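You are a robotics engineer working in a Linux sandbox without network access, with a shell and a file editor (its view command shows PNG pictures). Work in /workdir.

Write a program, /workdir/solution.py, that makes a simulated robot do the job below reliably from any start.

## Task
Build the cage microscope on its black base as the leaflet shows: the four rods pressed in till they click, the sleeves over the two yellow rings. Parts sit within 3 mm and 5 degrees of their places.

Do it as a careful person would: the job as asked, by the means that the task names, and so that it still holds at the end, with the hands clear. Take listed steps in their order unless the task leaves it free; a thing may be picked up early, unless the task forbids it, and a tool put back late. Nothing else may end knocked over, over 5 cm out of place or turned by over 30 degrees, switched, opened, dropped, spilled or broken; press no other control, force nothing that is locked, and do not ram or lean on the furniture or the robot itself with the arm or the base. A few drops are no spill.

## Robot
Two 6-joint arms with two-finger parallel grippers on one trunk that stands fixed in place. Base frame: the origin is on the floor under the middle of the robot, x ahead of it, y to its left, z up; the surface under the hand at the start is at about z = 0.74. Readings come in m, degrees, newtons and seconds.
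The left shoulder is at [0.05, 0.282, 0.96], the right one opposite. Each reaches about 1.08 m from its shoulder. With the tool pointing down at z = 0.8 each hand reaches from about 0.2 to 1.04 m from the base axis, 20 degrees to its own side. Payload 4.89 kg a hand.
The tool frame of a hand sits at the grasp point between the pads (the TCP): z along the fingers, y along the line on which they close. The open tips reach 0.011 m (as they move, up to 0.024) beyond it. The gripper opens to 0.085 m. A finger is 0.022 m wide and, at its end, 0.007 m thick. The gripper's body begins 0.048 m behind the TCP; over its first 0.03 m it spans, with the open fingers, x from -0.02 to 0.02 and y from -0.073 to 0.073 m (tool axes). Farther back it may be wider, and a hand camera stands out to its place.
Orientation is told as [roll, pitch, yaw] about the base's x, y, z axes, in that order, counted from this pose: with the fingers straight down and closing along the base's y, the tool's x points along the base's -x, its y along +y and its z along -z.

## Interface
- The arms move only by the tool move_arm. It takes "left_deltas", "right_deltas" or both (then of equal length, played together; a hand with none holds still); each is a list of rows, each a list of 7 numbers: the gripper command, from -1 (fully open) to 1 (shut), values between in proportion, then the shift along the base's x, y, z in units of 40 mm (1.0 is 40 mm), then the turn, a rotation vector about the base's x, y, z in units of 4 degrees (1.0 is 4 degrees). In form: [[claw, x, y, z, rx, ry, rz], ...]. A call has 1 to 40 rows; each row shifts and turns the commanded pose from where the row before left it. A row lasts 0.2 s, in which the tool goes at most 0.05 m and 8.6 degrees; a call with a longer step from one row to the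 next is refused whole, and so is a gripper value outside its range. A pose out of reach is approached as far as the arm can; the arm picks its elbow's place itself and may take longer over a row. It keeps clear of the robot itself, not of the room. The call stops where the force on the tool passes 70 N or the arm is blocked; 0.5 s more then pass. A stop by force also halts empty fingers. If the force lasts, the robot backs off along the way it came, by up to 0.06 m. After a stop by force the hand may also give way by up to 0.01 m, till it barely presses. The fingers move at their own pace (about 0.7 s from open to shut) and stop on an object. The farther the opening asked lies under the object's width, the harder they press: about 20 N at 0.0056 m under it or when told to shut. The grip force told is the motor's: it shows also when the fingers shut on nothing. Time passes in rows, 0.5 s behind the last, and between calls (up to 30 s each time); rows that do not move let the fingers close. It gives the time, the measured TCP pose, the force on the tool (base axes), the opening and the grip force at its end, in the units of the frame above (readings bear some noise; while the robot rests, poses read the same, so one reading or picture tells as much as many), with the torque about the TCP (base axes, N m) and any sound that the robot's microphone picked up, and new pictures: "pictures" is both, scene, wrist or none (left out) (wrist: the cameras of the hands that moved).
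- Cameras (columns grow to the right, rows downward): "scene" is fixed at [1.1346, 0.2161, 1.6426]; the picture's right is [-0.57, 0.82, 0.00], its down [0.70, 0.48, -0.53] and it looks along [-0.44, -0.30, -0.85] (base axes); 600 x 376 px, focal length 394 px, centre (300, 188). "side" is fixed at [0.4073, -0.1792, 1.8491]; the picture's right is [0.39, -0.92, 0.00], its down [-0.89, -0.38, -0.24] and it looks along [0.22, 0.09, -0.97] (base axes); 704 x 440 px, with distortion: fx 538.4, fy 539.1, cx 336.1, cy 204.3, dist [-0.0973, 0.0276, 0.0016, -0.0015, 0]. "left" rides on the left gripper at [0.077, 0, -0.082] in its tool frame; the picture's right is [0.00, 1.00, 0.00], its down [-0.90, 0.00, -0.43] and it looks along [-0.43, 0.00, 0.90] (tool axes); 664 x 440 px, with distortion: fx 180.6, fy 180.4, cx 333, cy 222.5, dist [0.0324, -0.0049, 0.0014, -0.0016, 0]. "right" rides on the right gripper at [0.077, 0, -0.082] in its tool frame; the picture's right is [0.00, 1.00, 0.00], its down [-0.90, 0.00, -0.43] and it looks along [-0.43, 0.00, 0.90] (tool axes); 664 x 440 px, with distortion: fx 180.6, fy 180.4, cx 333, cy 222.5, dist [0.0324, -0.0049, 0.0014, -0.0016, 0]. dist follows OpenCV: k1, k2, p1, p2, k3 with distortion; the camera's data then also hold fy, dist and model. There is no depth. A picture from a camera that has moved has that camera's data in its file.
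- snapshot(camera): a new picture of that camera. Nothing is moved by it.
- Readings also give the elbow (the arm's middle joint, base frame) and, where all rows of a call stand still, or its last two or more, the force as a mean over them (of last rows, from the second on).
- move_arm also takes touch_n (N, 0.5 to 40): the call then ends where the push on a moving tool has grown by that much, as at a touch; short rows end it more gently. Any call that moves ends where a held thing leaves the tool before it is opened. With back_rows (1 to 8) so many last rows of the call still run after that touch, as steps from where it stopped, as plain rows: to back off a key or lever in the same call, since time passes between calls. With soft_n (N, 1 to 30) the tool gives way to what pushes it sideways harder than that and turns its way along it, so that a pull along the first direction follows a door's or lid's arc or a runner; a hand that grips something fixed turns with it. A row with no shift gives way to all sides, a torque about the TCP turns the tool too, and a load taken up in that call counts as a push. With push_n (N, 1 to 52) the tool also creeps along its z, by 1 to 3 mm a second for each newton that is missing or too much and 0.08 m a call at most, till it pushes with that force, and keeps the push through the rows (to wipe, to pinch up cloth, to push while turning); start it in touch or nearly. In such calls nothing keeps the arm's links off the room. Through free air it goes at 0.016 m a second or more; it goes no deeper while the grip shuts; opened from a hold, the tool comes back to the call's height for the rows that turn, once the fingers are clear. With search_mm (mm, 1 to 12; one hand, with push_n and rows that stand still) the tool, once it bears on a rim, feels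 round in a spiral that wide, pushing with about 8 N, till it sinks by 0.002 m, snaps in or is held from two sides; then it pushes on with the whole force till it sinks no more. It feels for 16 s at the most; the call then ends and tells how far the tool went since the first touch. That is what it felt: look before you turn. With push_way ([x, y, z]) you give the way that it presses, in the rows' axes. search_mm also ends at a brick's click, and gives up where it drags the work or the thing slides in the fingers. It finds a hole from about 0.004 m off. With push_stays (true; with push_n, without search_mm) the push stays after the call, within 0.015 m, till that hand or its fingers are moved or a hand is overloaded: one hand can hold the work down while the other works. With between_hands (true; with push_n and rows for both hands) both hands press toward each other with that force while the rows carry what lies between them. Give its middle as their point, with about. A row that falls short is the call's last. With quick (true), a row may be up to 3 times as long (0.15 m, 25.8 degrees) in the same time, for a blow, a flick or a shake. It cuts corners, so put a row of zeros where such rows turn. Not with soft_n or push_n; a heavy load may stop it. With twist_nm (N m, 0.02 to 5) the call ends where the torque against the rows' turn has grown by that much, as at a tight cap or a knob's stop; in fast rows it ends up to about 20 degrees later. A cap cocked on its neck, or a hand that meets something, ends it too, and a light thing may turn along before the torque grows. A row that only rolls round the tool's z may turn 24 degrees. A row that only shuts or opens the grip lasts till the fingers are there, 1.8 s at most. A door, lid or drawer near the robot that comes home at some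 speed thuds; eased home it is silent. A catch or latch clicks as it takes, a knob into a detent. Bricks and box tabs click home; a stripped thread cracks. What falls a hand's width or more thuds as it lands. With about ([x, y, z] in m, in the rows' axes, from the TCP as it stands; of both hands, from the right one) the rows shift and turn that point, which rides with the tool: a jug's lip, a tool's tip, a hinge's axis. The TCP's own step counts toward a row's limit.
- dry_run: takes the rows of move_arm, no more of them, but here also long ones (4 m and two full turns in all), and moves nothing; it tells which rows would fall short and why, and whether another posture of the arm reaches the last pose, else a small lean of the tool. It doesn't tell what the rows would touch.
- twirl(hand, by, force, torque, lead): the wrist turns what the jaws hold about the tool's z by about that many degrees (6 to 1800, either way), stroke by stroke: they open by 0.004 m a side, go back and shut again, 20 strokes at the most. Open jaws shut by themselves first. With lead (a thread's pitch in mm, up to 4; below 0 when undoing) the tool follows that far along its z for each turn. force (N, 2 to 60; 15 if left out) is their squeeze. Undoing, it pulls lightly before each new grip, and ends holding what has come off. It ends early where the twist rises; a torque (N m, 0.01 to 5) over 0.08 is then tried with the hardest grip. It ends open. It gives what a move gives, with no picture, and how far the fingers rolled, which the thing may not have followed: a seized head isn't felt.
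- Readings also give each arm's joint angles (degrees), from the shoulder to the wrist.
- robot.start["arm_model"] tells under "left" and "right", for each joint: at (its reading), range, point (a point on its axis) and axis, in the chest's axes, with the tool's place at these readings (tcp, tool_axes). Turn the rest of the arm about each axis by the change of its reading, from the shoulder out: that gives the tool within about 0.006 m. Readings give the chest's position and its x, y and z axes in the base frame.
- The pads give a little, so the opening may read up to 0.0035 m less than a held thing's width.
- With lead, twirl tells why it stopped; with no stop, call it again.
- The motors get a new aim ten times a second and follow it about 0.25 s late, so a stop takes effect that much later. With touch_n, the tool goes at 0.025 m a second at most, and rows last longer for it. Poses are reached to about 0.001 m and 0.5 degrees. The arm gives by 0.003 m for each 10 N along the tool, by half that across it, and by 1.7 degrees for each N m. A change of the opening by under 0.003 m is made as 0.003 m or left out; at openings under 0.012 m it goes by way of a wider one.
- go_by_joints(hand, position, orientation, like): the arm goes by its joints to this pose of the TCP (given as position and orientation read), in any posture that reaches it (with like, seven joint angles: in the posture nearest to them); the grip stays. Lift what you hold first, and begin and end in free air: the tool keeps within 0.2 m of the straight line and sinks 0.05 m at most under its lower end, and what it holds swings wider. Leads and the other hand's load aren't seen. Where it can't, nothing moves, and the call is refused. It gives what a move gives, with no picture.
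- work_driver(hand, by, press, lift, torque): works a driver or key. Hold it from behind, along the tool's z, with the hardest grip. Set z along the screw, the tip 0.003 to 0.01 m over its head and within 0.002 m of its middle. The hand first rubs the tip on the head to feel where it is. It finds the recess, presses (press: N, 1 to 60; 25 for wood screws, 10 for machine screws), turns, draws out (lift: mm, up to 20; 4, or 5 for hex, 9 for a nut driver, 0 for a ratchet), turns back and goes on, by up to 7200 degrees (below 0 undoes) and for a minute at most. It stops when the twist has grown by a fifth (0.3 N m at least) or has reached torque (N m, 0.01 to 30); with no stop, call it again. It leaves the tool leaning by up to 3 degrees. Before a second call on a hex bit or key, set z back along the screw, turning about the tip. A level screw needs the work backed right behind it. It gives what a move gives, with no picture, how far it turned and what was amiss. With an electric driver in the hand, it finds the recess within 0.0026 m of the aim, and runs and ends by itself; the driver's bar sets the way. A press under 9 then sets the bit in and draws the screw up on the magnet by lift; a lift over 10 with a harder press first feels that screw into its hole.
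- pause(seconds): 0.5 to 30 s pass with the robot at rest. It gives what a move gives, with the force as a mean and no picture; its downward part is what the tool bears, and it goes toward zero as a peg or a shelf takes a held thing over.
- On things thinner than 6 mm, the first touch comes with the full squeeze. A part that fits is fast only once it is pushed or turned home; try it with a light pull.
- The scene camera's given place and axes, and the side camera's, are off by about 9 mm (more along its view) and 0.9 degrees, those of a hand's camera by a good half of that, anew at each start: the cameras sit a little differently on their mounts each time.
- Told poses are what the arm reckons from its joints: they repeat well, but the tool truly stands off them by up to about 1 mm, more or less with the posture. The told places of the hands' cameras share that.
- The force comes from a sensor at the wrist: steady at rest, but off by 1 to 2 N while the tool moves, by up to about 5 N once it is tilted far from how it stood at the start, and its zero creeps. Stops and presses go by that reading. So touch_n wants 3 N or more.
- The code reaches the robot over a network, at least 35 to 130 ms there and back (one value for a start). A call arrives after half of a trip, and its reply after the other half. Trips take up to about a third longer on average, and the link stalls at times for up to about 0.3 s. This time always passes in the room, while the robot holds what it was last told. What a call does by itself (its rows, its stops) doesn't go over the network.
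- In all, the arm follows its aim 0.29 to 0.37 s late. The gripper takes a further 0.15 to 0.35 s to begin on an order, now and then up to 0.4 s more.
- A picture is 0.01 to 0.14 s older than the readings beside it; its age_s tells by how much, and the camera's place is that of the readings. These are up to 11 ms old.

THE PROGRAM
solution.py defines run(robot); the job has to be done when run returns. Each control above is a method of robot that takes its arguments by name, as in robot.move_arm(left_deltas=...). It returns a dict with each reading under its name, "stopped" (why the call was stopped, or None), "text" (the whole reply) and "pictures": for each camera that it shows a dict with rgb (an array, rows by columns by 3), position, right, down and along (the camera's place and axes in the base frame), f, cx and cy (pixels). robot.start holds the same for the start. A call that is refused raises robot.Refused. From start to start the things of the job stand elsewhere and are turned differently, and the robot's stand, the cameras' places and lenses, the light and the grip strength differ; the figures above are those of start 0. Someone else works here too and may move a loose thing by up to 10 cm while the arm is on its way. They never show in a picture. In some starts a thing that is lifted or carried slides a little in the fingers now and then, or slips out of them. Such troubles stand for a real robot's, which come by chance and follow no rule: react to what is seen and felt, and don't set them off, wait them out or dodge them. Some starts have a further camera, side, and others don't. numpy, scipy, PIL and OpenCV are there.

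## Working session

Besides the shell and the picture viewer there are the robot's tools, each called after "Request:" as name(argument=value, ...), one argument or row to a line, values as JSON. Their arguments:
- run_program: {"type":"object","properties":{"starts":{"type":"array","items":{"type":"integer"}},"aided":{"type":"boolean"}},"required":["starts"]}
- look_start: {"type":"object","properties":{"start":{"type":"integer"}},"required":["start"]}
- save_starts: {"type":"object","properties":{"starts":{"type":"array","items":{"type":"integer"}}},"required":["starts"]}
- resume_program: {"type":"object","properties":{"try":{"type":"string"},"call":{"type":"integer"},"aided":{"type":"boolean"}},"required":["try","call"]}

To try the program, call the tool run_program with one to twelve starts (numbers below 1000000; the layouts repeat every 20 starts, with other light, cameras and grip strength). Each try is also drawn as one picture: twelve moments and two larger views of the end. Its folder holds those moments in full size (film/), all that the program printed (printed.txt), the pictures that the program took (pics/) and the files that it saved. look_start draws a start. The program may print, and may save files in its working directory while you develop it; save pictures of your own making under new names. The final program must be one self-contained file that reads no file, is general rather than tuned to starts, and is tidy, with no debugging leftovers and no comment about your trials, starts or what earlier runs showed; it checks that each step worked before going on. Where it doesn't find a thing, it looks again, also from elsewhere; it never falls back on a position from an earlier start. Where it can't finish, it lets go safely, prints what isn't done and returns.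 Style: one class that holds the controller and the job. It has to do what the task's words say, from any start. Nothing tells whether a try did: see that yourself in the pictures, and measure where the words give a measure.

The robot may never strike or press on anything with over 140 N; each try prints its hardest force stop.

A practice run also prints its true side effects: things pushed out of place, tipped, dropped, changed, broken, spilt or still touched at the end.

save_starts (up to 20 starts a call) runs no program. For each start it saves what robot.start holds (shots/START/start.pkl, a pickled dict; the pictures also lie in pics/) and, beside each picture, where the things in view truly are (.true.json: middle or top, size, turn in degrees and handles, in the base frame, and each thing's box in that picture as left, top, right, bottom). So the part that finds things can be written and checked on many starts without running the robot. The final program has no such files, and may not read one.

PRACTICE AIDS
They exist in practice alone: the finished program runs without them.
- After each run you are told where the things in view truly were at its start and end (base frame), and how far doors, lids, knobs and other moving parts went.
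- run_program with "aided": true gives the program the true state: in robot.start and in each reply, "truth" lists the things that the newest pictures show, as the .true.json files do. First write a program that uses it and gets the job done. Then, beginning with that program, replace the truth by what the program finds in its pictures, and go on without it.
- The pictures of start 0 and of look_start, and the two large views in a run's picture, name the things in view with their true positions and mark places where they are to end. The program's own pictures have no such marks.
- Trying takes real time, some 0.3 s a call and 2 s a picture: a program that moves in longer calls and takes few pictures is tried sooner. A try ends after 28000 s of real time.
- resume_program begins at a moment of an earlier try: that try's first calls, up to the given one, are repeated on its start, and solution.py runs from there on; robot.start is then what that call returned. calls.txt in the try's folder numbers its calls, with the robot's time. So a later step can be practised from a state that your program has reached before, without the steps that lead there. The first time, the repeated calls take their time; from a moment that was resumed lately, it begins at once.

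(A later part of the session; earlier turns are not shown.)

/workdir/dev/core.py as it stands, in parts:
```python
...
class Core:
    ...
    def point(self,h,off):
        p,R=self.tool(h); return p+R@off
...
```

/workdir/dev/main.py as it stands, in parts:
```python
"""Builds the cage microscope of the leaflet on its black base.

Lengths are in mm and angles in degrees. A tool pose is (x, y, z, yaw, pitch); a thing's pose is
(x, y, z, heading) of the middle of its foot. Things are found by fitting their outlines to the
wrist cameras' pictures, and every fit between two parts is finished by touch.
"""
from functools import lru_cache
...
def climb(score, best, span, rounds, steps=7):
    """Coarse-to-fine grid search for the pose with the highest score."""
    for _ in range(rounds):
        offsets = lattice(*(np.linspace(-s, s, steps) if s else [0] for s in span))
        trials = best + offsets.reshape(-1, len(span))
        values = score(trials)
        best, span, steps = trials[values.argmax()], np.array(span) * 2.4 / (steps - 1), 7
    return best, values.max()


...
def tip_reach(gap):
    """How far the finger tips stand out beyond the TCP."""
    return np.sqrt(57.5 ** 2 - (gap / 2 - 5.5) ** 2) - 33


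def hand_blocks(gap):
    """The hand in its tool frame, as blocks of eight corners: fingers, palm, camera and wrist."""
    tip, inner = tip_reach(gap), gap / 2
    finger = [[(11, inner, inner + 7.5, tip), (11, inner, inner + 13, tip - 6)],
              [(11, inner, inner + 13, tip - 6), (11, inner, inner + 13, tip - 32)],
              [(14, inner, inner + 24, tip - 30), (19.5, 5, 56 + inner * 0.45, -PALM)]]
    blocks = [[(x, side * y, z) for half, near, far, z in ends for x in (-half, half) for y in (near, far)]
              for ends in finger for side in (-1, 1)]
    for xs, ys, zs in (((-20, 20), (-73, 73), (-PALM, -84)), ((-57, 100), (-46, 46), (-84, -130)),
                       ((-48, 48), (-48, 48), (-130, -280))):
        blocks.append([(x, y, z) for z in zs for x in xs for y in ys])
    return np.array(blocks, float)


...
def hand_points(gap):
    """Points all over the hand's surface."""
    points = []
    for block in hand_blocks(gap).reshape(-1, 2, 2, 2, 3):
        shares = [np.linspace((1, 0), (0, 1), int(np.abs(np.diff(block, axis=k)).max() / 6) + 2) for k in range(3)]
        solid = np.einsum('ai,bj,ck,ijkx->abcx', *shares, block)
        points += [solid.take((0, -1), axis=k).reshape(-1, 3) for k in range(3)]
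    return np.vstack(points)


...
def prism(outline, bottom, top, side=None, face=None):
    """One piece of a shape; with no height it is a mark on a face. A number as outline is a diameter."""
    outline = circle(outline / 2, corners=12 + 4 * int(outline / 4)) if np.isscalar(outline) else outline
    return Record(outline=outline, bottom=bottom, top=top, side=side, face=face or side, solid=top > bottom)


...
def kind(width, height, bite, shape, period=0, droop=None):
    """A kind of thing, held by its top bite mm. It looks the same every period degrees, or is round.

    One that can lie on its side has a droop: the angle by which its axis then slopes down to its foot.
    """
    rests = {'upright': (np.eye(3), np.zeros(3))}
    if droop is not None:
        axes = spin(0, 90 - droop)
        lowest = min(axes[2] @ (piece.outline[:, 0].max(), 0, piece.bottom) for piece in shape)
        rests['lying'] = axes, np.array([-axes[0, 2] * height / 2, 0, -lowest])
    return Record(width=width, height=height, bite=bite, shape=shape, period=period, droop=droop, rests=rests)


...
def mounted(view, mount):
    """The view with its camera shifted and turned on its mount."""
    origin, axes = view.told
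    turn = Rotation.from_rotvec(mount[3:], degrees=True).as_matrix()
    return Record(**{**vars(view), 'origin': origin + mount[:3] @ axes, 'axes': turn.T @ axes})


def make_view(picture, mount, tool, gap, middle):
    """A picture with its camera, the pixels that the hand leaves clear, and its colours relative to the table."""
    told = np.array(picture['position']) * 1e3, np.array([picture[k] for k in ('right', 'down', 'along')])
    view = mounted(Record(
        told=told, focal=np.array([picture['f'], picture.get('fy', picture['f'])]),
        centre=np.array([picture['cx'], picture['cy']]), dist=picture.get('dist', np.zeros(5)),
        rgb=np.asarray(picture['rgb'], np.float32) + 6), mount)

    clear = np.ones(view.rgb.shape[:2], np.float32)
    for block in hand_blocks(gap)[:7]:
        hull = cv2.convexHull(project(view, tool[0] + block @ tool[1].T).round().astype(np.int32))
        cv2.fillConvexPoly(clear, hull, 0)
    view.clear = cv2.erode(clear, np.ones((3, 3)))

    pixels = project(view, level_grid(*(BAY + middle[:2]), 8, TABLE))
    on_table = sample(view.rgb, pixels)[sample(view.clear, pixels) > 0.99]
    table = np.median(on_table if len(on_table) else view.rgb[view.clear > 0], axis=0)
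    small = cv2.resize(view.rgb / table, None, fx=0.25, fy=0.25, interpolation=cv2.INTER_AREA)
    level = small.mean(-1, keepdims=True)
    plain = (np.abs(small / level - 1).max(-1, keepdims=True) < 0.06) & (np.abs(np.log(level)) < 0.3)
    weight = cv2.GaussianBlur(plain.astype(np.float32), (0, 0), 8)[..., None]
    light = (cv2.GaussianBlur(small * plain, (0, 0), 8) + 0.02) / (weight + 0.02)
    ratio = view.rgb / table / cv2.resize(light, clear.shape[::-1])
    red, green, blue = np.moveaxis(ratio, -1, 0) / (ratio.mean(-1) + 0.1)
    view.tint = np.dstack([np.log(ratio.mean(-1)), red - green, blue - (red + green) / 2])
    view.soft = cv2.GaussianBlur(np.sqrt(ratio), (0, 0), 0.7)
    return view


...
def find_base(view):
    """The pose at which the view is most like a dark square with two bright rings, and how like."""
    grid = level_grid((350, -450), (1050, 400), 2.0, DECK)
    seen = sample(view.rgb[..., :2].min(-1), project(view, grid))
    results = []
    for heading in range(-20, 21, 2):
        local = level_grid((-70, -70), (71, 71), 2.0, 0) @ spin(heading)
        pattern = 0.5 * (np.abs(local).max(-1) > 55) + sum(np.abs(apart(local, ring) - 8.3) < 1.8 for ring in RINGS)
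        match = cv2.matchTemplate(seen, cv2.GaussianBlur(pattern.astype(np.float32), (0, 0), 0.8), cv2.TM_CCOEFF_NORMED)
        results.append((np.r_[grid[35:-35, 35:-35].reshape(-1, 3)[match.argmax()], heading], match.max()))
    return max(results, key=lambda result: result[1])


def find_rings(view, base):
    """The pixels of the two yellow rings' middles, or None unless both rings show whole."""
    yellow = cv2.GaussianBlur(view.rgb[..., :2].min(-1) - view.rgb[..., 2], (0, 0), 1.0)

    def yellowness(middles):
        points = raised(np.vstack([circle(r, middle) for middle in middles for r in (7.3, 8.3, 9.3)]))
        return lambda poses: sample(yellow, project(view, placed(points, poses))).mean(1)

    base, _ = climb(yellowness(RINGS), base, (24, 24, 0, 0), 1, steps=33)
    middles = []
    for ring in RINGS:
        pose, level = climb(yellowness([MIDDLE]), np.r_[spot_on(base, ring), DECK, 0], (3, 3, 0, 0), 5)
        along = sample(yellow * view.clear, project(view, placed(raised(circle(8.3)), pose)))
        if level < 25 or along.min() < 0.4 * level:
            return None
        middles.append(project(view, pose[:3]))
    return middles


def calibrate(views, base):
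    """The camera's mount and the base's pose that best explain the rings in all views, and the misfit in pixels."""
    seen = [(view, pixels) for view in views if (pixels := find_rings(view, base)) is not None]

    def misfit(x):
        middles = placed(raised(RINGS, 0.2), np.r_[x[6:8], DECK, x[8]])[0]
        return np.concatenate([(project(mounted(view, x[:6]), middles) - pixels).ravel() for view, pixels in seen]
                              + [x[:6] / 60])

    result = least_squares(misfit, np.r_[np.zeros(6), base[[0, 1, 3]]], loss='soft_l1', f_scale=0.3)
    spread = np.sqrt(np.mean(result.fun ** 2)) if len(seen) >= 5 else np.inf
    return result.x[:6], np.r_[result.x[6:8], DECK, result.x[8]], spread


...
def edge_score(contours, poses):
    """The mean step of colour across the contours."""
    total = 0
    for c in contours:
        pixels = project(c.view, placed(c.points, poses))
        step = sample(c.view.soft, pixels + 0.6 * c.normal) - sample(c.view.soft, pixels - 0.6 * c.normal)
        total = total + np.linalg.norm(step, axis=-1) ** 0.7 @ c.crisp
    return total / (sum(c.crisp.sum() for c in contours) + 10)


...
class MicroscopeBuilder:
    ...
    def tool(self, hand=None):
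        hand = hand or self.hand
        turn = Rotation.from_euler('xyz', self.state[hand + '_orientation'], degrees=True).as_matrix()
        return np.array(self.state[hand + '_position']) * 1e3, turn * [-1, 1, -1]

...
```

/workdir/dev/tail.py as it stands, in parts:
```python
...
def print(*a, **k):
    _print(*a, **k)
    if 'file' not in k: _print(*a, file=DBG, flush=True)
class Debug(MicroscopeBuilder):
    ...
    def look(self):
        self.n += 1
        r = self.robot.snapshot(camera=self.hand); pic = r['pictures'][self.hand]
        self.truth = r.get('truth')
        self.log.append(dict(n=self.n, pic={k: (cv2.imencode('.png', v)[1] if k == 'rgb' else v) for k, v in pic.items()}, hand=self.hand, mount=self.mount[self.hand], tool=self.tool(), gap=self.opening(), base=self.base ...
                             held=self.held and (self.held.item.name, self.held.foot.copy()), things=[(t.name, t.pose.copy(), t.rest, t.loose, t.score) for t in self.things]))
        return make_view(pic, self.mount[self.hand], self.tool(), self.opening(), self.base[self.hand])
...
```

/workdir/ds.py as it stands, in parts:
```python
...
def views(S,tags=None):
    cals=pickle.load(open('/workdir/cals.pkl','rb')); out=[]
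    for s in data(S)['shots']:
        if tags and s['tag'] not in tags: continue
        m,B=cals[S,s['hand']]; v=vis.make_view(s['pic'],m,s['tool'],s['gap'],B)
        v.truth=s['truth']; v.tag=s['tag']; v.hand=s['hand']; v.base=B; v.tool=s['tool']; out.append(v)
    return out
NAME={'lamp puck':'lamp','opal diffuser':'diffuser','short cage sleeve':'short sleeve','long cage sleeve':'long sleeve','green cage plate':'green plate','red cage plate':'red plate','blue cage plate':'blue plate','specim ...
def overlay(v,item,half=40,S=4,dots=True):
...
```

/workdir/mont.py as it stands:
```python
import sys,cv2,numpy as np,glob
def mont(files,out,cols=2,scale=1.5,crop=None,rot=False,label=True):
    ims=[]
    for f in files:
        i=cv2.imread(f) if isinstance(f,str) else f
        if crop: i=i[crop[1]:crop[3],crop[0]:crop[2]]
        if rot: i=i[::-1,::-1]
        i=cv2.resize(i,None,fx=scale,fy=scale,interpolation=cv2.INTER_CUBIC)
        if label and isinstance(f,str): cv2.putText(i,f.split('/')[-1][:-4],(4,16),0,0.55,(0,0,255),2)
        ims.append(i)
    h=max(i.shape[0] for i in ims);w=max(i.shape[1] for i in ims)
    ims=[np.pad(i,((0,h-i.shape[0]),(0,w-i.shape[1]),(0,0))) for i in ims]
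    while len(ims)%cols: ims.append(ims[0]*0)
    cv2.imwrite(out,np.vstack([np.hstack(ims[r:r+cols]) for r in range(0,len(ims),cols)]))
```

View /workdir/v/a.png

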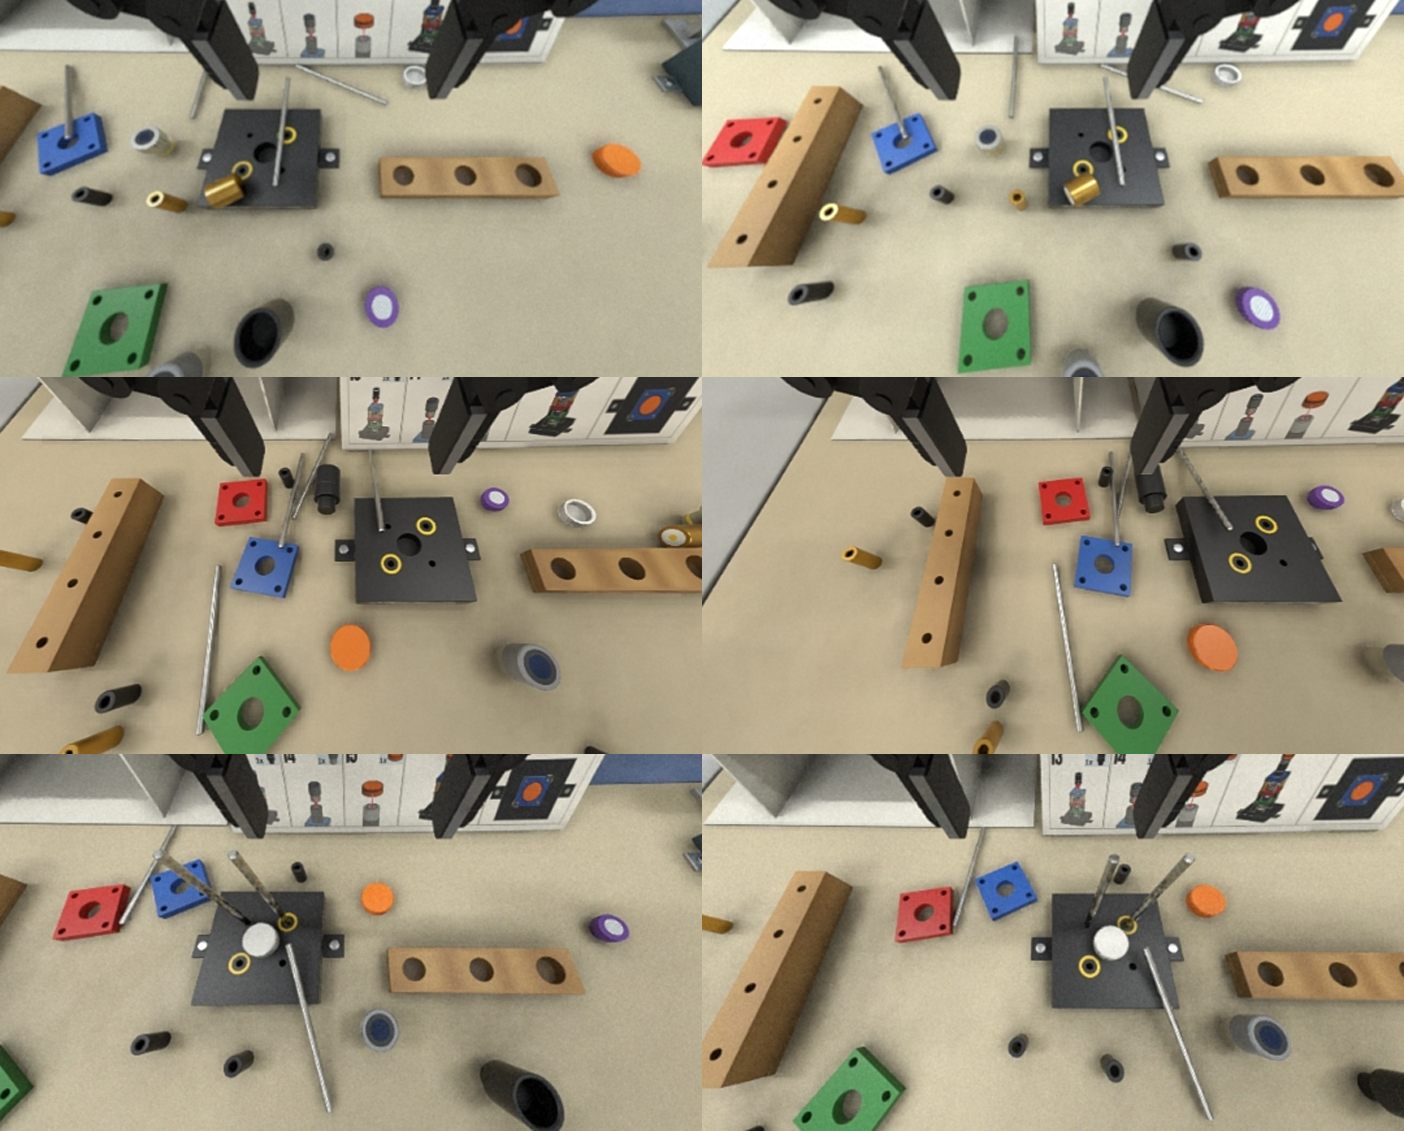

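```bash
cd /workdir && mkdir -p old1 && cp dev/*.py ds.py lg.py old1/ && python3 -c "
import cv2,scipy,numpy,sys; print(cv2.__version__,scipy.__version__,numpy.__version__,sys.version); print(cv2.createLineSegmentDetector())" && cat > dev/vis.py <<'E'
"""Builds the cage microscope of the leaflet on its black base.

Lengths are in mm and angles in degrees. A pose is (x, y, z, yaw, roll, pitch), of the tool's grasp
point or of a thing's middle; at pitch 0 the fingers point down and a thing stands upright. Things
are found by fitting their outlines to the wrist cameras' pictures, and fits are finished by touch.
"""
from functools import lru_cache
from itertools import product
from types import SimpleNamespace as Record

import cv2
import numpy as np
from scipy.optimize import least_squares
from scipy.spatial.transform import Rotation

TABLE, DECK, ROD_TOP = 740.0, 760.0, 880.0
LOOSE_TOP = TABLE + 54
PALM = 48
PITCHES = (-35, 55)  # how far the tool can lean over the table: towards its camera, and away from it
BAY = np.array([[-218, -470], [146, 535]])  # the free table top round the base; the leaflet stands behind it
PARKED = {'left': (450, 420, 1030, 0, 0, 0), 'right': (450, -420, 1030, 0, 0, 0)}

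MIDDLE = (0, 0)
RINGS = [(20, -20), (-20, 20)]
ROD_HOLES = [(20, -20), (20, 20), (-20, -20), (-20, 20)]
RACK_HOLES = [(-67.5, 0), (-22.5, 0), (22.5, 0), (67.5, 0)]
RACK_TOP, RACK_FLOOR = TABLE + 36, TABLE + 6

# The leaflet: part, place on the base, and the heights of its foot over the deck where it enters and where it sits.
STEPS = [Record(name=name, place=place, rim=DECK + rim, seat=DECK + seat) for name, places, rim, seat in (
    ('lamp', [MIDDLE], 0, -15), ('diffuser', [MIDDLE], 11, 2.5), ('rod', ROD_HOLES, 0, -14),
    ('short sleeve', RINGS, 120, 0), ('green plate', [MIDDLE], 120, 25), ('cell', [MIDDLE], 35, 29),
    ('short sleeve', RINGS, 120, 35), ('red plate', [MIDDLE], 120, 60), ('objective', [MIDDLE], 70, 49),
    ('long sleeve', RINGS, 120, 70), ('blue plate', [MIDDLE], 120, 105), ('draw tube', [MIDDLE], 115, 101),
    ('eyepiece', [MIDDLE], 155, 137), ('cover', [MIDDLE], 177, 168)) for place in places]

# Ranges of log brightness, redness and blueness, all relative to the table.
COLOURS = {
    'black': ((-5, -0.10, -0.10), (-0.85, 0.06, 0.25)),
    'slate': ((-5, -0.20, 0.05), (-0.50, 0.02, 0.60)),
    'grey': ((-0.55, -0.08, 0.09), (0.60, 0.00, 0.21)),
    'white': ((0.18, -0.09, 0.09), (1.00, 0.00, 0.22)),
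    'steel': ((-0.80, -0.06, -0.20), (-0.30, 0.05, 0.20)),
    'brass': ((-0.90, 0.10, -0.70), (0.30, 0.30, -0.33)),
    'wood': ((-0.80, 0.10, -0.42), (0.05, 0.24, -0.15)),
    'orange': ((-0.90, 0.34, -0.85), (0.10, 0.66, -0.42)),
    'red': ((-1.20, 0.45, -0.55), (0.00, 1.40, -0.10)),
    'green': ((-1.30, -0.75, -0.30), (-0.10, -0.28, 0.10)),
    'blue': ((-1.20, -0.40, 0.50), (0.05, -0.14, 1.10)),
    'purple': ((-1.00, 0.07, 0.25), (0.00, 0.30, 0.70)),
}
COLOUR_SLACK = np.array([0.25, 0.06, 0.07])
NO_COLOUR = np.full((2, 3), 9)
UP = np.array([0, 0, 1, 0, 0, 0.0])


# ---------------------------------------------------------------- geometry

def pose_at(xy, z, yaw=0, roll=0, pitch=0):
    return np.array([xy[0], xy[1], z, yaw, roll, pitch], float)


def spin(yaw, roll=0, pitch=0):
    return Rotation.from_euler('ZXY', np.transpose([yaw, roll, pitch]), degrees=True).as_matrix()


def tool_axes(*angles):
    return spin(*angles) * [-1, 1, -1]


def angles_along(axis):
    """The yaw, roll and pitch that point a thing's top this way."""
    x, y, z = np.transpose(axis)
    return np.degrees(np.transpose([np.arctan2(y, x), 0 * z, np.arctan2(np.hypot(x, y), z)]))


def turn_between(first, second):
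    return Rotation.from_matrix(second @ first.T).as_rotvec(degrees=True)


def apart(first, second):
    return np.linalg.norm(np.asarray(first)[..., :2] - np.asarray(second)[..., :2], axis=-1)


def unit(vectors):
    return vectors / (np.linalg.norm(vectors, axis=-1, keepdims=True) + 1e-9)


def lattice(*ranges):
    return np.stack(np.meshgrid(*ranges, indexing='ij'), -1)


def level_grid(low, high, step, z):
    return lattice(np.arange(low[0], high[0], step), np.arange(low[1], high[1], step), [z])[:, :, 0]


def circle(radius, middle=MIDDLE, corners=36):
    angle = np.arange(corners) * 2 * np.pi / corners
    return np.c_[np.cos(angle), np.sin(angle)] * radius + middle


def rectangle(length, width):
    corners = np.array([[1, -1], [1, 1], [-1, 1], [-1, -1], [1, -1]]) * [length / 2, width / 2]
    return np.vstack([np.linspace(a, b, int(np.abs(b - a).max() / 3), endpoint=False)
                      for a, b in zip(corners, corners[1:])])


def raised(flat, z=0.0):
    return np.c_[flat, np.full(len(flat), z)]


def placed(points, poses):
    """Points (n, 3) carried to a pose, or to each of several."""
    return points @ np.swapaxes(spin(*poses[..., 3:].T), -1, -2) + poses[..., None, :3]


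def spot_on(pose, place):
    return placed(raised([place]), pose)[0, :2]


def climb(score, best, span, rounds, steps=7):
    """Coarse-to-fine grid search for the pose with the highest score."""
    for _ in range(rounds):
        offsets = lattice(*(np.linspace(-s, s, steps) if s else [0] for s in span))
        trials = best + offsets.reshape(-1, len(span))
        values = score(trials)
        best, span, steps = trials[values.argmax()], np.array(span) * 2.4 / (steps - 1), 7
    return best, values.max()


# ---------------------------------------------------------------- the hand's shape

def tip_reach(gap):
    """How far the finger tips stand out beyond the TCP."""
    return np.sqrt(57.5 ** 2 - (gap / 2 - 5.5) ** 2) - 33


def hand_blocks(gap):
    """The hand in its tool frame, as blocks of eight corners: fingers, palm, camera and wrist."""
    tip, inner = tip_reach(gap), gap / 2
    finger = [[(11, inner, inner + 7.5, tip), (11, inner, inner + 13, tip - 6)],
              [(11, inner, inner + 13, tip - 6), (11, inner, inner + 13, tip - 32)],
              [(14, inner, inner + 24, tip - 30), (19.5, 5, 56 + inner * 0.45, -PALM)]]
    blocks = [[(x, side * y, z) for half, near, far, z in ends for x in (-half, half) for y in (near, far)]
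              for ends in finger for side in (-1, 1)]
    for xs, ys, zs in (((-20, 20), (-73, 73), (-PALM, -84)), ((-57, 100), (-46, 46), (-84, -130)),
                       ((-48, 48), (-48, 48), (-130, -280))):
        blocks.append([(x, y, z) for z in zs for x in xs for y in ys])
    return np.array(blocks, float)


@lru_cache
def hand_points(gap, blocks=None):
    """Points all over the hand's surface, or over its first few blocks."""
    points = []
    for block in hand_blocks(gap)[:blocks].reshape(-1, 2, 2, 2, 3):
        shares = [np.linspace((1, 0), (0, 1), int(np.abs(np.diff(block, axis=k)).max() / 6) + 2) for k in range(3)]
        solid = np.einsum('ai,bj,ck,ijkx->abcx', *shares, block)
        points += [solid.take((0, -1), axis=k).reshape(-1, 3) for k in range(3)]
    return np.vstack(points)


# ---------------------------------------------------------------- the things' shapes

def prism(outline, bottom, top, side=None, face=None):
    """One piece of a shape; with no height it is a mark on a face. A number as outline is a diameter."""
    outline = circle(outline / 2, corners=12 + 4 * int(outline / 4)) if np.isscalar(outline) else outline
    return Record(outline=outline, bottom=bottom, top=top, side=side, face=face or side)


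def mark(outline, height, colour=None):
    return prism(outline, height, height, colour)


def edges_of(piece):
    """A piece's edges: both ends, the normals and colours of the two faces that meet there, and whether it is a rim."""
    start, stop = piece.outline, np.roll(piece.outline, -1, 0)
    outward = raised((stop - start) @ [[0, -1], [1, 0]])
    if piece.top == piece.bottom:
        way = (0, 0, 1 if piece.top else -1)
        return [(((*a, piece.top), (*b, piece.top)), (way, way), (None, None), True) for a, b in zip(start, stop)]
    levels = np.linspace(piece.bottom, piece.top, int((piece.top - piece.bottom) / 3) + 2)
    rims = [(((*a, z), (*b, z)), ((0, 0, way), out), (piece.face, piece.side), True)
            for z, way in ((piece.top, 1), (piece.bottom, -1)) for a, b, out in zip(start, stop, outward)]
    flanks = [(((*a, low), (*a, high)), (before, out), (piece.side, piece.side), False)
              for a, before, out in zip(start, np.roll(outward, 1, 0), outward) for low, high in zip(levels, levels[1:])]
    return rims + flanks


def kind(width, height, bite, shape, period=0, tilts=(0, 90, 180), two_ended=False):
    """A kind of thing, held by its top bite mm. It looks the same every period degrees, or is round.

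    It can rest at each of the tilts. A two-ended one is the same upside down.
    """
    edges = [(k, *edge) for k, piece in enumerate(shape) for edge in edges_of(piece)]
    owner, ends, normals, colours, rim = (np.array(column) for column in zip(*edges))
    middle = np.array([0, 0, height / 2])
    solids = [np.vstack([raised(piece.outline, piece.bottom), raised(piece.outline, piece.top)]) - middle
              for piece in shape if piece.top > piece.bottom]
    return Record(width=width, height=height, bite=bite, shape=shape, period=period, two_ended=two_ended,
                  tilts=tilts[:-1] if two_ended else tilts, solids=solids, corners=np.vstack(solids),
                  edges=Record(owner=owner, ends=ends - middle, normals=normals, colours=colours, rim=rim))


def block(length, width, height, colour):
    return kind(width, height, 0, [prism(rectangle(length, width), 0, height, colour)], period=180)


def plate(colour):
    holes = [mark(outline, z) for z in (0, 10) for outline in (20.3, *(circle(3.3, hole, 12) for hole in ROD_HOLES))]
    return kind(54, 10, 8, [prism(rectangle(54, 54), 0, 10, colour), *holes], period=90, two_ended=True)


def sleeve(height, side, face):
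    shape = [prism(14, 0, height - 0.6, side, face), mark(6.5, 0), mark(6.5, height - 0.6)]
    return kind(14, height, 15, shape, two_ended=True)


KINDS = {
    'base': kind(110, 20, 0, [prism(rectangle(110, 110), 0, 20), prism(rectangle(24, 152), 0, 6)]),
    'rack': block(175, 30, 35.7, 'wood'),
    'stand': block(158, 40, 18, 'wood'),
    'rod': kind(6, 134, 65, [prism(6, 0.8, 133.2), mark(4.4, 0), mark(4.4, 134)], two_ended=True),
    'lamp': kind(24, 26, 9, [prism(24, 0, 26, 'brass'), mark(17.4, 26, 'white'), mark(5.2, 26)]),
    'diffuser': kind(30.5, 11, 9, [prism(30.5, 0, 10.2, None, 'white'), mark(24.8, 0)]),
    'short sleeve': sleeve(25, 'black', 'slate'),
    'long sleeve': sleeve(35, 'brass', 'brass'),
    'green plate': plate('green'),
    'red plate': plate('red'),
    'blue plate': plate('blue'),
    'cell': kind(26.7, 15, 4.5, [prism(26.7, 6, 15, 'purple'), prism(20, 0, 6, 'purple'), mark(16.2, 15, 'white')],
                 tilts=(0, 61, 90, 180)),
    'objective': kind(26.3, 33, 11, [prism(26.3, 20, 33, 'steel', 'grey'), prism(20, 0, 20, 'steel'),
                                     mark(17.6, 33, 'slate'), mark(10, 33)], tilts=(0, 79, 180)),
    'draw tube': kind(29.7, 54, 22, [prism(29.7, 14, 53.3, 'black', 'slate'), prism(20, 0, 14, 'black'),
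                                     mark(23.2, 53.3)]),
    'eyepiece': kind(28.3, 40, 19, [prism(28.3, 18, 40, 'grey'), prism(23, 0, 18, 'steel'),
                                    mark(21.8, 40, 'slate'), mark(14.8, 40)]),
    'cover': kind(35.3, 12, 10, [prism(35.3, 0, 11.1, 'orange'), mark(29, 0)]),
}
PARTS = list(dict.fromkeys(step.name for step in STEPS))


def thing(name, pose, score=1.0):
    """A loose thing that has not yet had a close look."""
    return Record(name=name, kind=KINDS[name], pose=np.array(pose, float), score=score, loose=True, sure=False)


def resting(name, xy, floor, yaw=0, tilt=0):
    lowest = (KINDS[name].corners @ spin(0, 0, tilt)[2]).min() if tilt else -KINDS[name].height / 2
    return thing(name, pose_at(xy, floor - lowest, yaw, 0, tilt))


def axis_of(item):
    return spin(*item.pose[3:])[:, 2]


def stands(item):
    return not item.pose[4:].any()


def has_heading(item):
    return item.pose[5] % 180 != 0 or item.kind.period > 0


# ---------------------------------------------------------------- pictures

def project(view, points):
    local = (points - view.origin) @ view.axes.T
    x, y = np.moveaxis(np.clip(local[..., :2] / np.maximum(local[..., 2:], 1.0), -2.2, 2.2), -1, 0)
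    k1, k2, p1, p2, k3 = view.dist[:5]
    r2 = x * x + y * y
    radial = 1 + r2 * (k1 + r2 * (k2 + r2 * k3))
    bent = np.stack([x * radial + 2 * p1 * x * y + p2 * (r2 + 2 * x * x),
                     y * radial + 2 * p2 * x * y + p1 * (r2 + 2 * y * y)], -1)
    return bent * view.focal + view.centre


def sample(image, pixels):
    return cv2.remap(image, np.asarray(pixels, np.float32), None, cv2.INTER_LINEAR)


def mounted(view, mount):
    """The view with its camera shifted and turned on its mount."""
    origin, axes = view.told
    turn = Rotation.from_rotvec(mount[3:], degrees=True).as_matrix()
    return Record(**{**vars(view), 'origin': origin + mount[:3] @ axes, 'axes': turn.T @ axes})


def masked(view, bodies):
    """The view less the pixels that these convex bodies cover."""
    clear = view.clear.copy()
    for corners in bodies:
        hull = cv2.convexHull(project(view, corners).round().astype(np.int32))
        cv2.polylines(cv2.fillConvexPoly(clear, hull, 0), [hull], True, 0, 2)
    return Record(**{**vars(view), 'clear': clear})


def make_view(picture, mount, tool, gap, middle):
    """A picture with its camera, the pixels that the hand leaves clear, and its colours relative to the table."""
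    told = np.array(picture['position']) * 1e3, np.array([picture[k] for k in ('right', 'down', 'along')])
    rgb = np.asarray(picture['rgb'], np.float32) + 6
    view = Record(told=told, focal=np.array([picture['f'], picture.get('fy', picture['f'])]), rgb=rgb,
                  centre=np.array([picture['cx'], picture['cy']]), dist=picture.get('dist', np.zeros(5)),
                  clear=np.ones(rgb.shape[:2], np.float32))
    view = masked(mounted(view, mount), tool[0] + hand_blocks(gap)[:7] @ tool[1].T)

    pixels = project(view, level_grid(*(BAY + middle[:2]), 8, TABLE))
    on_table = sample(rgb, pixels)[sample(view.clear, pixels) > 0.99]
    table = np.median(on_table if len(on_table) else rgb[view.clear > 0], axis=0)
    small = cv2.resize(rgb / table, None, fx=0.25, fy=0.25, interpolation=cv2.INTER_AREA)
    level = small.mean(-1, keepdims=True)
    plain = (np.abs(small / level - 1).max(-1, keepdims=True) < 0.06) & (np.abs(np.log(level)) < 0.3)
    weight = cv2.GaussianBlur(plain.astype(np.float32), (0, 0), 8)[..., None]
    light = (cv2.GaussianBlur(small * plain, (0, 0), 8) + 0.02) / (weight + 0.02)
    ratio = rgb / table / cv2.resize(light, view.clear.shape[::-1])
    red, green, blue = np.moveaxis(ratio, -1, 0) / (ratio.mean(-1) + 0.1)
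    view.tint = np.dstack([np.log(ratio.mean(-1)), red - green, blue - (red + green) / 2])
    view.soft = cv2.GaussianBlur(np.sqrt(ratio), (0, 0), 0.7)
    return view


def likeness(tint, low, high):
    excess = np.maximum(low - tint, tint - high) / COLOUR_SLACK
    return np.clip(1 - excess.max(-1), 0, 1)


# ---------------------------------------------------------------- the base and the cameras' mounts

def find_base(view):
    """The pose at which the view is most like a dark square with two bright rings, and how like."""
    grid = level_grid((350, -450), (1050, 400), 2.0, DECK)
    seen = sample(view.rgb[..., :2].min(-1), project(view, grid))
    results = []
    for yaw in range(-20, 21, 2):
        local = level_grid((-70, -70), (71, 71), 2.0, 0) @ spin(yaw)
        pattern = 0.5 * (np.abs(local).max(-1) > 55) + sum(np.abs(apart(local, ring) - 8.3) < 1.8 for ring in RINGS)
        match = cv2.matchTemplate(seen, cv2.GaussianBlur(pattern.astype(np.float32), (0, 0), 0.8), cv2.TM_CCOEFF_NORMED)
        results.append((pose_at(grid[35:-35, 35:-35].reshape(-1, 3)[match.argmax()], DECK, yaw), match.max()))
    return max(results, key=lambda result: result[1])


def find_rings(view, base):
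    """The pixels of the two yellow rings' middles, or None unless both rings show whole."""
    yellow = cv2.GaussianBlur(view.rgb[..., :2].min(-1) - view.rgb[..., 2], (0, 0), 1.0)

    def yellowness(middles):
        points = raised(np.vstack([circle(r, middle) for middle in middles for r in (7.3, 8.3, 9.3)]))
        return lambda poses: sample(yellow, project(view, placed(points, poses))).mean(1)

    base, _ = climb(yellowness(RINGS), base, (24, 24, 0, 0, 0, 0), 1, steps=33)
    middles = []
    for ring in RINGS:
        pose, level = climb(yellowness([MIDDLE]), pose_at(spot_on(base, ring), DECK), (3, 3, 0, 0, 0, 0), 5)
        along = sample(yellow * view.clear, [project(view, placed(raised(circle(8.3)), pose))])
        if level < 25 or along.min() < 0.4 * level:
            return None
        middles.append(project(view, pose[:3]))
    return middles


def calibrate(views, base):
    """The camera's mount and the base's pose that best explain the rings in all views, and the misfit in pixels."""
    seen = [(view, pixels) for view in views if (pixels := find_rings(view, base)) is not None]

    def misfit(x):
        middles = placed(raised(RINGS, 0.2), pose_at(x[6:8], DECK, x[8]))
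        return np.concatenate([(project(mounted(view, x[:6]), middles) - pixels).ravel() for view, pixels in seen]
                              + [x[:6] / 60])

    result = least_squares(misfit, np.r_[np.zeros(6), base[[0, 1, 3]]], loss='soft_l1', f_scale=0.3)
    spread = np.sqrt(np.mean(result.fun ** 2)) if len(seen) >= 5 else np.inf
    return result.x[:6], pose_at(result.x[6:8], DECK, result.x[8]), spread


# ---------------------------------------------------------------- fitting shapes to pictures

def contour(view, item, above=0):
    """The edges of a thing that show in the view, from some height up: middles, normals, colours within and weights."""
    edges, solids, axes = item.kind.edges, item.kind.solids, spin(*item.pose[3:])
    eye = (view.origin - item.pose[:3]) @ axes
    facing = np.einsum('nij,nj->ni', edges.normals, eye - edges.ends[:, 0]) > 0
    outline = facing[:, 0] != facing[:, 1]
    shown = outline | (edges.rim & facing[:, 0])
    owner, ends, facing, outline = edges.owner[shown], edges.ends[shown], facing[shown], outline[shown]
    points = ends.mean(1)
    first, last, inner = (project(view, placed(p, item.pose)) for p in (ends[:, 0], ends[:, 1], points * [0, 0, 0.8]))
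    middle = (first + last) / 2
    length = apart(first, last) * (sample(view.clear, [middle])[0] > 0.99) * (placed(points, item.pose)[:, 2] > above)
    cores = project(view, placed(np.array([solid.mean(0) for solid in solids]), item.pose))
    normal = unit(last - first) @ [[0, -1], [1, 0]]
    normal *= np.sign((normal * (middle - cores[np.minimum(owner, len(solids) - 1)])).sum(1))[:, None]
    crisp, outer = edges.normals[shown, 0] @ axes[2] * edges.rim[shown] > -0.7, outline.copy()
    for k, solid in enumerate(solids):
        rim = (owner == k) & outline
        covered = (owner != k) & (((middle[:, None] - middle[rim]) * normal[rim]).sum(-1).max(1, initial=-1) < 0)
        outer &= ~covered
        crisp &= ~(covered & (owner < len(solids)) & ((eye[2] - points[:, 2]) * (solid[:, 2].mean() - points[:, 2]) > 0))
    names = np.where(facing[:, 0], *edges.colours[shown].T)
    if abs(axes[2, 2]) < 0.7:
        names[names == 'steel'] = 'grey'  # lying steel mirrors the ceiling, standing steel the table
    low, high = np.moveaxis([COLOURS.get(name, NO_COLOUR) for name in names], 1, 0)
    return Record(view=view, points=points, normal=normal, low=low, high=high,
                  coloured=length * outer * names.astype(bool), crisp=length * crisp)


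def colour_score(contours, poses):
    """The share of the contours that has the right colour inside, and another or a much lighter one outside."""
    total = 0
    for c in contours:
        pixels = project(c.view, placed(c.points, poses))
        inner, outer = (sample(c.view.tint, pixels + d * c.normal) for d in (-1.5, 2.5))
        same_shade = np.clip(1.6 - 4 * (outer[..., 0] - inner[..., 0]), 0, 1)
        total = total + (likeness(inner, c.low, c.high) - likeness(outer, c.low, c.high) * same_shade) @ c.coloured
    return total / (sum(c.coloured.sum() for c in contours) + 10)


def edge_gain(contours, poses, noise=0.1):
    """How much the contours explain: the sum of the steps of colour across them, less what noise would give."""
    total = 0
    for c in contours:
        pixels = project(c.view, placed(c.points, poses))
        step = sample(c.view.soft, pixels + 0.6 * c.normal) - sample(c.view.soft, pixels - 0.6 * c.normal)
        total = total + (np.linalg.norm(step, axis=-1) ** 0.7 - noise) @ c.crisp
    return total


def edge_score(contours, poses):
    """The mean step of colour across the contours."""
    return edge_gain(contours, poses, 0) / (sum(c.crisp.sum() for c in contours) + 10)


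def ridge_score(contours, poses):
    """The share of a rod's length at which the views show a line that differs from both of its sides."""
    axis = placed(lattice([0], [0], np.linspace(-64, 64, 20))[0, 0], poses)
    total, count = 0, 3
    for view in (c.view for c in contours):
        across = unit(np.cross(axis[:, -1:] - axis[:, :1], axis - view.origin))
        pixels, beside = project(view, axis), project(view, axis + 5.5 * across)
        left, middle, right = (sample(view.soft, p) for p in (beside, pixels, 2 * pixels - beside))
        ridge = np.sqrt(np.maximum(((middle - left) * (middle - right)).sum(-1), 0))
        weight = sample(view.clear, pixels)
        total, count = total + (np.tanh(ridge / 0.08) * weight).sum(1), count + weight.sum(1)
    return total / count


def presence(item):
    return ridge_score if item.name == 'rod' else colour_score


def fit(views, item, score, shift=(0, 0, 0), turn=(0, 0, 0), rounds=1, steps=7, above=0):
    """The thing shifted and turned, by so much at most, to where it scores best in the views."""
    contours = [contour(view, item, above) for view in views]
    return thing(item.name, *climb(lambda poses: score(contours, poses), item.pose, (*shift, *turn), rounds, steps))


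def slide(views, item, score, reach, rounds):
    """The same for a thing that stays as it rests, and only slides and turns on its support."""
    return fit(views, item, score, (reach, reach, 0), (2 * reach * has_heading(item), 0, 0), rounds)


def tumble(views, item, score, reaches):
    """The same for a thing that may lean on others in any way."""
    for reach in reaches:
        item = fit(views, item, score, shift=[reach] * 3, rounds=2)
        item = fit(views, item, score, turn=[reach * 90 / max(item.kind.width, item.kind.height)] * 3, rounds=2)
    return item


def rests_near(views, name, spot, tilts, reach):
    """For each way to rest, the best pose by colour within reach of a spot on a support."""
    found = []
    for tilt in tilts:
        period = 360 if tilt % 180 else KINDS[name].period
        tries = [fit(views, resting(name, spot, spot[2], yaw, tilt), colour_score, (reach, reach, 0),
                     steps=2 * int(reach / 3) + 1) for yaw in range(0, period or 1, 20)]
        found.append(slide(views, max(tries, key=lambda item: item.score), colour_score, 4, 3))
    return found


def nearest_views(views, point, count=4):
    """The nearest of the views that show a point well."""
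    around = [point[:3] + raised(circle(20))]
    shown = [view for view in views if apart(view.origin, point) < 300
             and sample(view.clear, project(view, np.array(around))).mean() > 0.55]
    return sorted(shown, key=lambda view: np.linalg.norm((view.origin - point[:3]) * [1, 1, 0.5]))[:count]


def colour_spots(views, grid, colours, blur):
    """The cells of a grid where the views agree on a patch of these colours, the clearest first."""
    votes, voters = 0, 1e-12
    for view in views:
        pixels = project(view, grid)
        weight = sample(view.clear, pixels) / np.linalg.norm(grid - view.origin, axis=-1) ** 3
        tint = sample(view.tint, pixels)
        votes = votes + weight * np.max([likeness(tint, *COLOURS[colour]) for colour in colours], axis=0)
        voters = voters + weight
    votes = cv2.GaussianBlur(votes / voters, (0, 0), blur) - 0.5 * cv2.GaussianBlur(votes / voters, (0, 0), 3 * blur)
    peaks = (votes > 0.15) & (votes == cv2.dilate(votes, np.ones((9, 9))))
    return [tuple(cell) for cell in np.argwhere(peaks)[np.argsort(-votes[peaks])]]


def sightings(views, name, ground, fallen):
    """Every place where the views may show such a thing: standing on the table, or fallen anywhere on the ground."""
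    sought, spots = KINDS[name], []
    tops = {piece.face for piece in sought.shape} - {'steel'}
    bodies = {colour for piece in sought.shape[:len(sought.solids)] for colour in (piece.side, piece.face)}
    blur = max(sought.width, np.ptp(sought.corners[:, 0]) / 2) / 8
    for height, colours in ((sought.height, tops), (min(sought.width, sought.height) / 2, bodies)):
        cells = colour_spots(views, ground + [0, 0, height], colours - {None}, blur)
        for spot in [ground[cell] for cell in cells if fallen or ground[cell][2] <= TABLE][:12]:
            if all(np.linalg.norm(spot - other) > 7 for other in spots):
                spots.append(spot)
    if fallen and 'black' in bodies:
        spots += [spot for spot in ground[::9, ::9].reshape(-1, 3) if spot[2] == DECK]
    return [item for spot in spots if len(near := nearest_views(views, spot)) > 1
            for item in rests_near(near, name, spot, sought.tilts if fallen else [0], 30 if sought.period == 180 else 12)]


def fallen_rods(views, ground):
    """Every place where the views may show a fallen rod: a line in one view, raised at both ends till all agree."""
    grid, found = level_grid(ground[0, 0], ground[-1, -1], 1.0, TABLE + 8), []
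    levels = lattice(*[np.r_[3:26:2.5, 28:60:4]] * 2).reshape(-1, 2, 1) + TABLE
    for view in views:
        pixels = project(view, grid)
        image = np.clip(sample(view.soft, pixels)[..., 2] * 160, 0, 255) * (apart(grid, view.origin) < 260)
        lines = cv2.createLineSegmentDetector().detect(image.astype(np.uint8))[0]
        for line in lines.reshape(-1, 2, 2)[..., ::-1] if lines is not None else []:
            ends = raised(line) + grid[0, 0]
            if apart(*ends) < 25 or len(near := nearest_views(views, ends.mean(0))) < 2:
                continue
            seen = fit([view], thing('rod', np.r_[ends.mean(0), angles_along(ends[1] - ends[0])]), ridge_score, (4, 4, 0))
            if seen.score > 0.35:
                rays = ends - ends.mean(0) + seen.pose[:3] - view.origin
                lifted = view.origin + rays * (levels - view.origin[2]) / rays[:, 2:]
                axes = unit(lifted[:, 1] - lifted[:, 0])
                poses = np.vstack([np.c_[lifted.mean(1) + along * axes, angles_along(axes)] for along in range(-48, 49, 16)])
                poses = poses[poses[:, 2] - 67 * np.abs(np.cos(np.radians(poses[:, 5]))) > TABLE]
                best = poses[ridge_score([Record(view=other) for other in near], poses).argmax()]
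                found.append(tumble(near, thing('rod', best), ridge_score, (6, 4, 2)))
    return found
E
cat > lg.py <<'E'
import pickle,glob,numpy as np,cv2,sys
sys.path.insert(0,'/workdir/dev')
np.set_printoptions(precision=1,suppress=True,linewidth=200)
import vis
from mont import mont
NAME={'lamp puck':'lamp','opal diffuser':'diffuser','short cage sleeve':'short sleeve','long cage sleeve':'long sleeve','green cage plate':'green plate','red cage plate':'red plate','blue cage plate':'blue plate','specimen cell':'cell','cage objective':'objective','draw tube':'draw tube','cage eyepiece':'eyepiece','eyepiece cover':'cover'}
def load(run): return pickle.load(open(glob.glob(f'/workdir/runs/{run}*/log.pkl')[0],'rb'))
def rgb(e): return cv2.imdecode(e['pic']['rgb'],1)
def view(e): return vis.make_view({**e['pic'],'rgb':rgb(e)},e['mount'],e['tool'],e['gap'],e['base'])
def things(e):
    out=[]
    for name,pose,rest,loose,score in e['things']:
        t=vis.thing(name,pose) if len(pose)==6 else vis.resting(name,pose,pose[2],pose[3],0 if rest=='upright' else 90)
        t.loose=loose; t.score=score; t.sure=rest is True; out.append(t)
    return out
def bgr(e,label=True):
    im=rgb(e)[::-1,::-1,::-1].copy()
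    if label: cv2.putText(im,f"{e['n']} {e['hand'][0]} {str(e['tag'][-1:])[:20]}",(4,16),0,0.5,(0,0,255),1)
    return im
def overlay(v,item,half=40,S=4,dots=True,at=None,text=''):
    m=vis.project(v,item.pose[:3] if at is None else np.array(at,float)).astype(int)-half; m=np.clip(m,-590,900)
    im=np.pad(v.rgb-6,((600,900),(600,900),(0,0)))[m[1]+600:m[1]+600+2*half,m[0]+600:m[0]+600+2*half,::-1]
    im=cv2.resize((255*(im/255)**.8).astype(np.uint8),None,fx=S,fy=S,interpolation=cv2.INTER_CUBIC)
    if dots and item:
        c=vis.contour(v,item); px=vis.project(v,vis.placed(c.points,item.pose))
        for p,w,k in zip(px,c.coloured,c.crisp):
            if w or k: cv2.circle(im,tuple(int(q) for q in((p-m+.5)*S-.5).round()),1,(0,0,255) if w else (255,255,0),-1)
    im=im[::-1,::-1].copy(); cv2.putText(im,text,(2,12),0,0.4,(255,0,255),1); return im
def crop(e,p,half=50,S=4): return overlay(view(e),None,half,S,at=p,text=str(e['n']))
def show(L,ns,cols=2,scale=1): mont([bgr(e) for e in L if e['n'] in ns],'/workdir/v/a.png',cols,scale)
if __name__=='__main__':
    L=load(sys.argv[1]); a,b=int(sys.argv[2]),int(sys.argv[3]); ns=[e['n'] for e in L if a<=e['n']<=b]; print(ns); show(L,ns,2,float(sys.argv[4]) if len(sys.argv)>4 else 1)
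E
cat > u1.py <<'E'
from lg import *
import time
ims=[]
for run,ns in (('022_start21',[186,188,190]),('022_start34',[187,189,191]),('022_start37',[171,173,175]),('020_start27',[174,176,178])):
    L=load(run); es=[e for e in L if e['n'] in ns]; V=[view(e) for e in es]; B=es[0]['base']
    T=things(es[0]); V=[vis.masked(v,[vis.placed(t.kind.corners,t.pose) for t in T if t.name=='rod']) for v in V]
    ground=vis.level_grid(*(vis.BAY+B[:2]),2.5,740)
    t=time.time(); F=sorted(vis.fallen_rods(V,ground),key=lambda t:-t.score); print(run,len(F),round(time.time()-t,1))
    K=[]
    for f in F:
        if all(np.linalg.norm(np.cross(f.pose[:3]-k.pose[:3],vis.axis_of(k)))>6 for k in K): K.append(f)
    im=bgr(es[1]); 
    for k in K[:7]:
        print('  ',k.pose,round(k.score,2))
        p=[663,439]-vis.project(V[1],k.pose[:3]+np.outer([-67,67],vis.axis_of(k)))
        for q in p: cv2.circle(im,tuple(int(x) for x in q.round()),3,(0,0,255),1)
        cv2.putText(im,f'{k.score:.2f}',tuple(int(x) for x in p.mean(0)),0,.4,(255,0,255),1)
    ims.append(im[100:])
mont(ims,'v/a.png',2,1.1)
E
export OMP_NUM_THREADS=1 OPENBLAS_NUM_THREADS=1; python3 u1.py
```

```text
4.12.0 1.16.1 2.3.5 3.13.15 (main, Aug  5 2026, 12:25:43) [GCC 15.3.0]
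< cv2.LineSegmentDetector 0x7fe9dcca17d0>
022_start21 48 4.1
   [ 798.6 -259.8  743.5  -91.4   -0.8   88.3] 0.92
   [783.8 -69.9 740.7   1.1  -0.4  89.5] 0.9
   [ 693.  -185.5  763.8    1.7   -2.5   92.1] 0.89
   [ 628.2  118.2  739.9 -177.6    1.4   87.8] 0.89
   [739.9  75.2 748.6  31.9   1.7  96.7] 0.88
   [ 763.5 -244.6  741.5   63.     1.4   89.6] 0.87
   [700.    2.8 805.1 108.1   4.  142.8] 0.75
022_start34 67 5.8
   [ 582.   168.   745.1 -172.3    5.3   90.2] 0.93
   [588.5 164.5 740.5   8.6   8.5  88.5] 0.93
   [802.7 -22.4 741.8 -90.7  -7.3  89.4] 0.92
   [ 616.6 -186.8  772.2   92.2   -3.    67.8] 0.84
   [629.3 266.1 740.9 179.6  -2.2  90.5] 0.79
   [727.1  95.2 763.9 -18.2  -5.2  79.2] 0.79
   [732.6  96.9 756.5 160.9  -2.8  95.6] 0.75
022_start37 50 4.5
   [ 698.6  -67.7  761.5 -159.5   -9.4  105.7] 0.95
   [908.1 -64.9 745.1 -90.4   5.3  88.8] 0.93
   [858.  128.6 739.9  -3.6  -2.   92. ] 0.92
   [ 731.3  271.8  735.4 -178.     6.4   88.1] 0.88
   [ 849.6  124.6  749.2 -177.5    2.5   77.2] 0.84
   [593.3 192.8 741.9 -32.   -1.   92.4] 0.78
   [670.8 150.1 768.8  88.4  -1.9 124.2] 0.68
020_start27 49 4.3
   [ 729.3 -129.9  766.8   78.5   -0.5   91.1] 0.95
   [ 731.3 -131.9  753.7 -102.2   -8.7   89.9] 0.95
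   [ 900.7 -173.2  743.4  -89.6   -8.4   90.7] 0.93
   [734.1 116.4 743.  179.2   1.1  91.1] 0.88
   [766.7 118.  771.    7.9   0.4  98.8] 0.79
   [ 720.8 -364.7  746.2   89.2   -4.8   90.7] 0.74
   [ 788.3 -187.2  806.5   32.5    0.   175.8] 0.74
```

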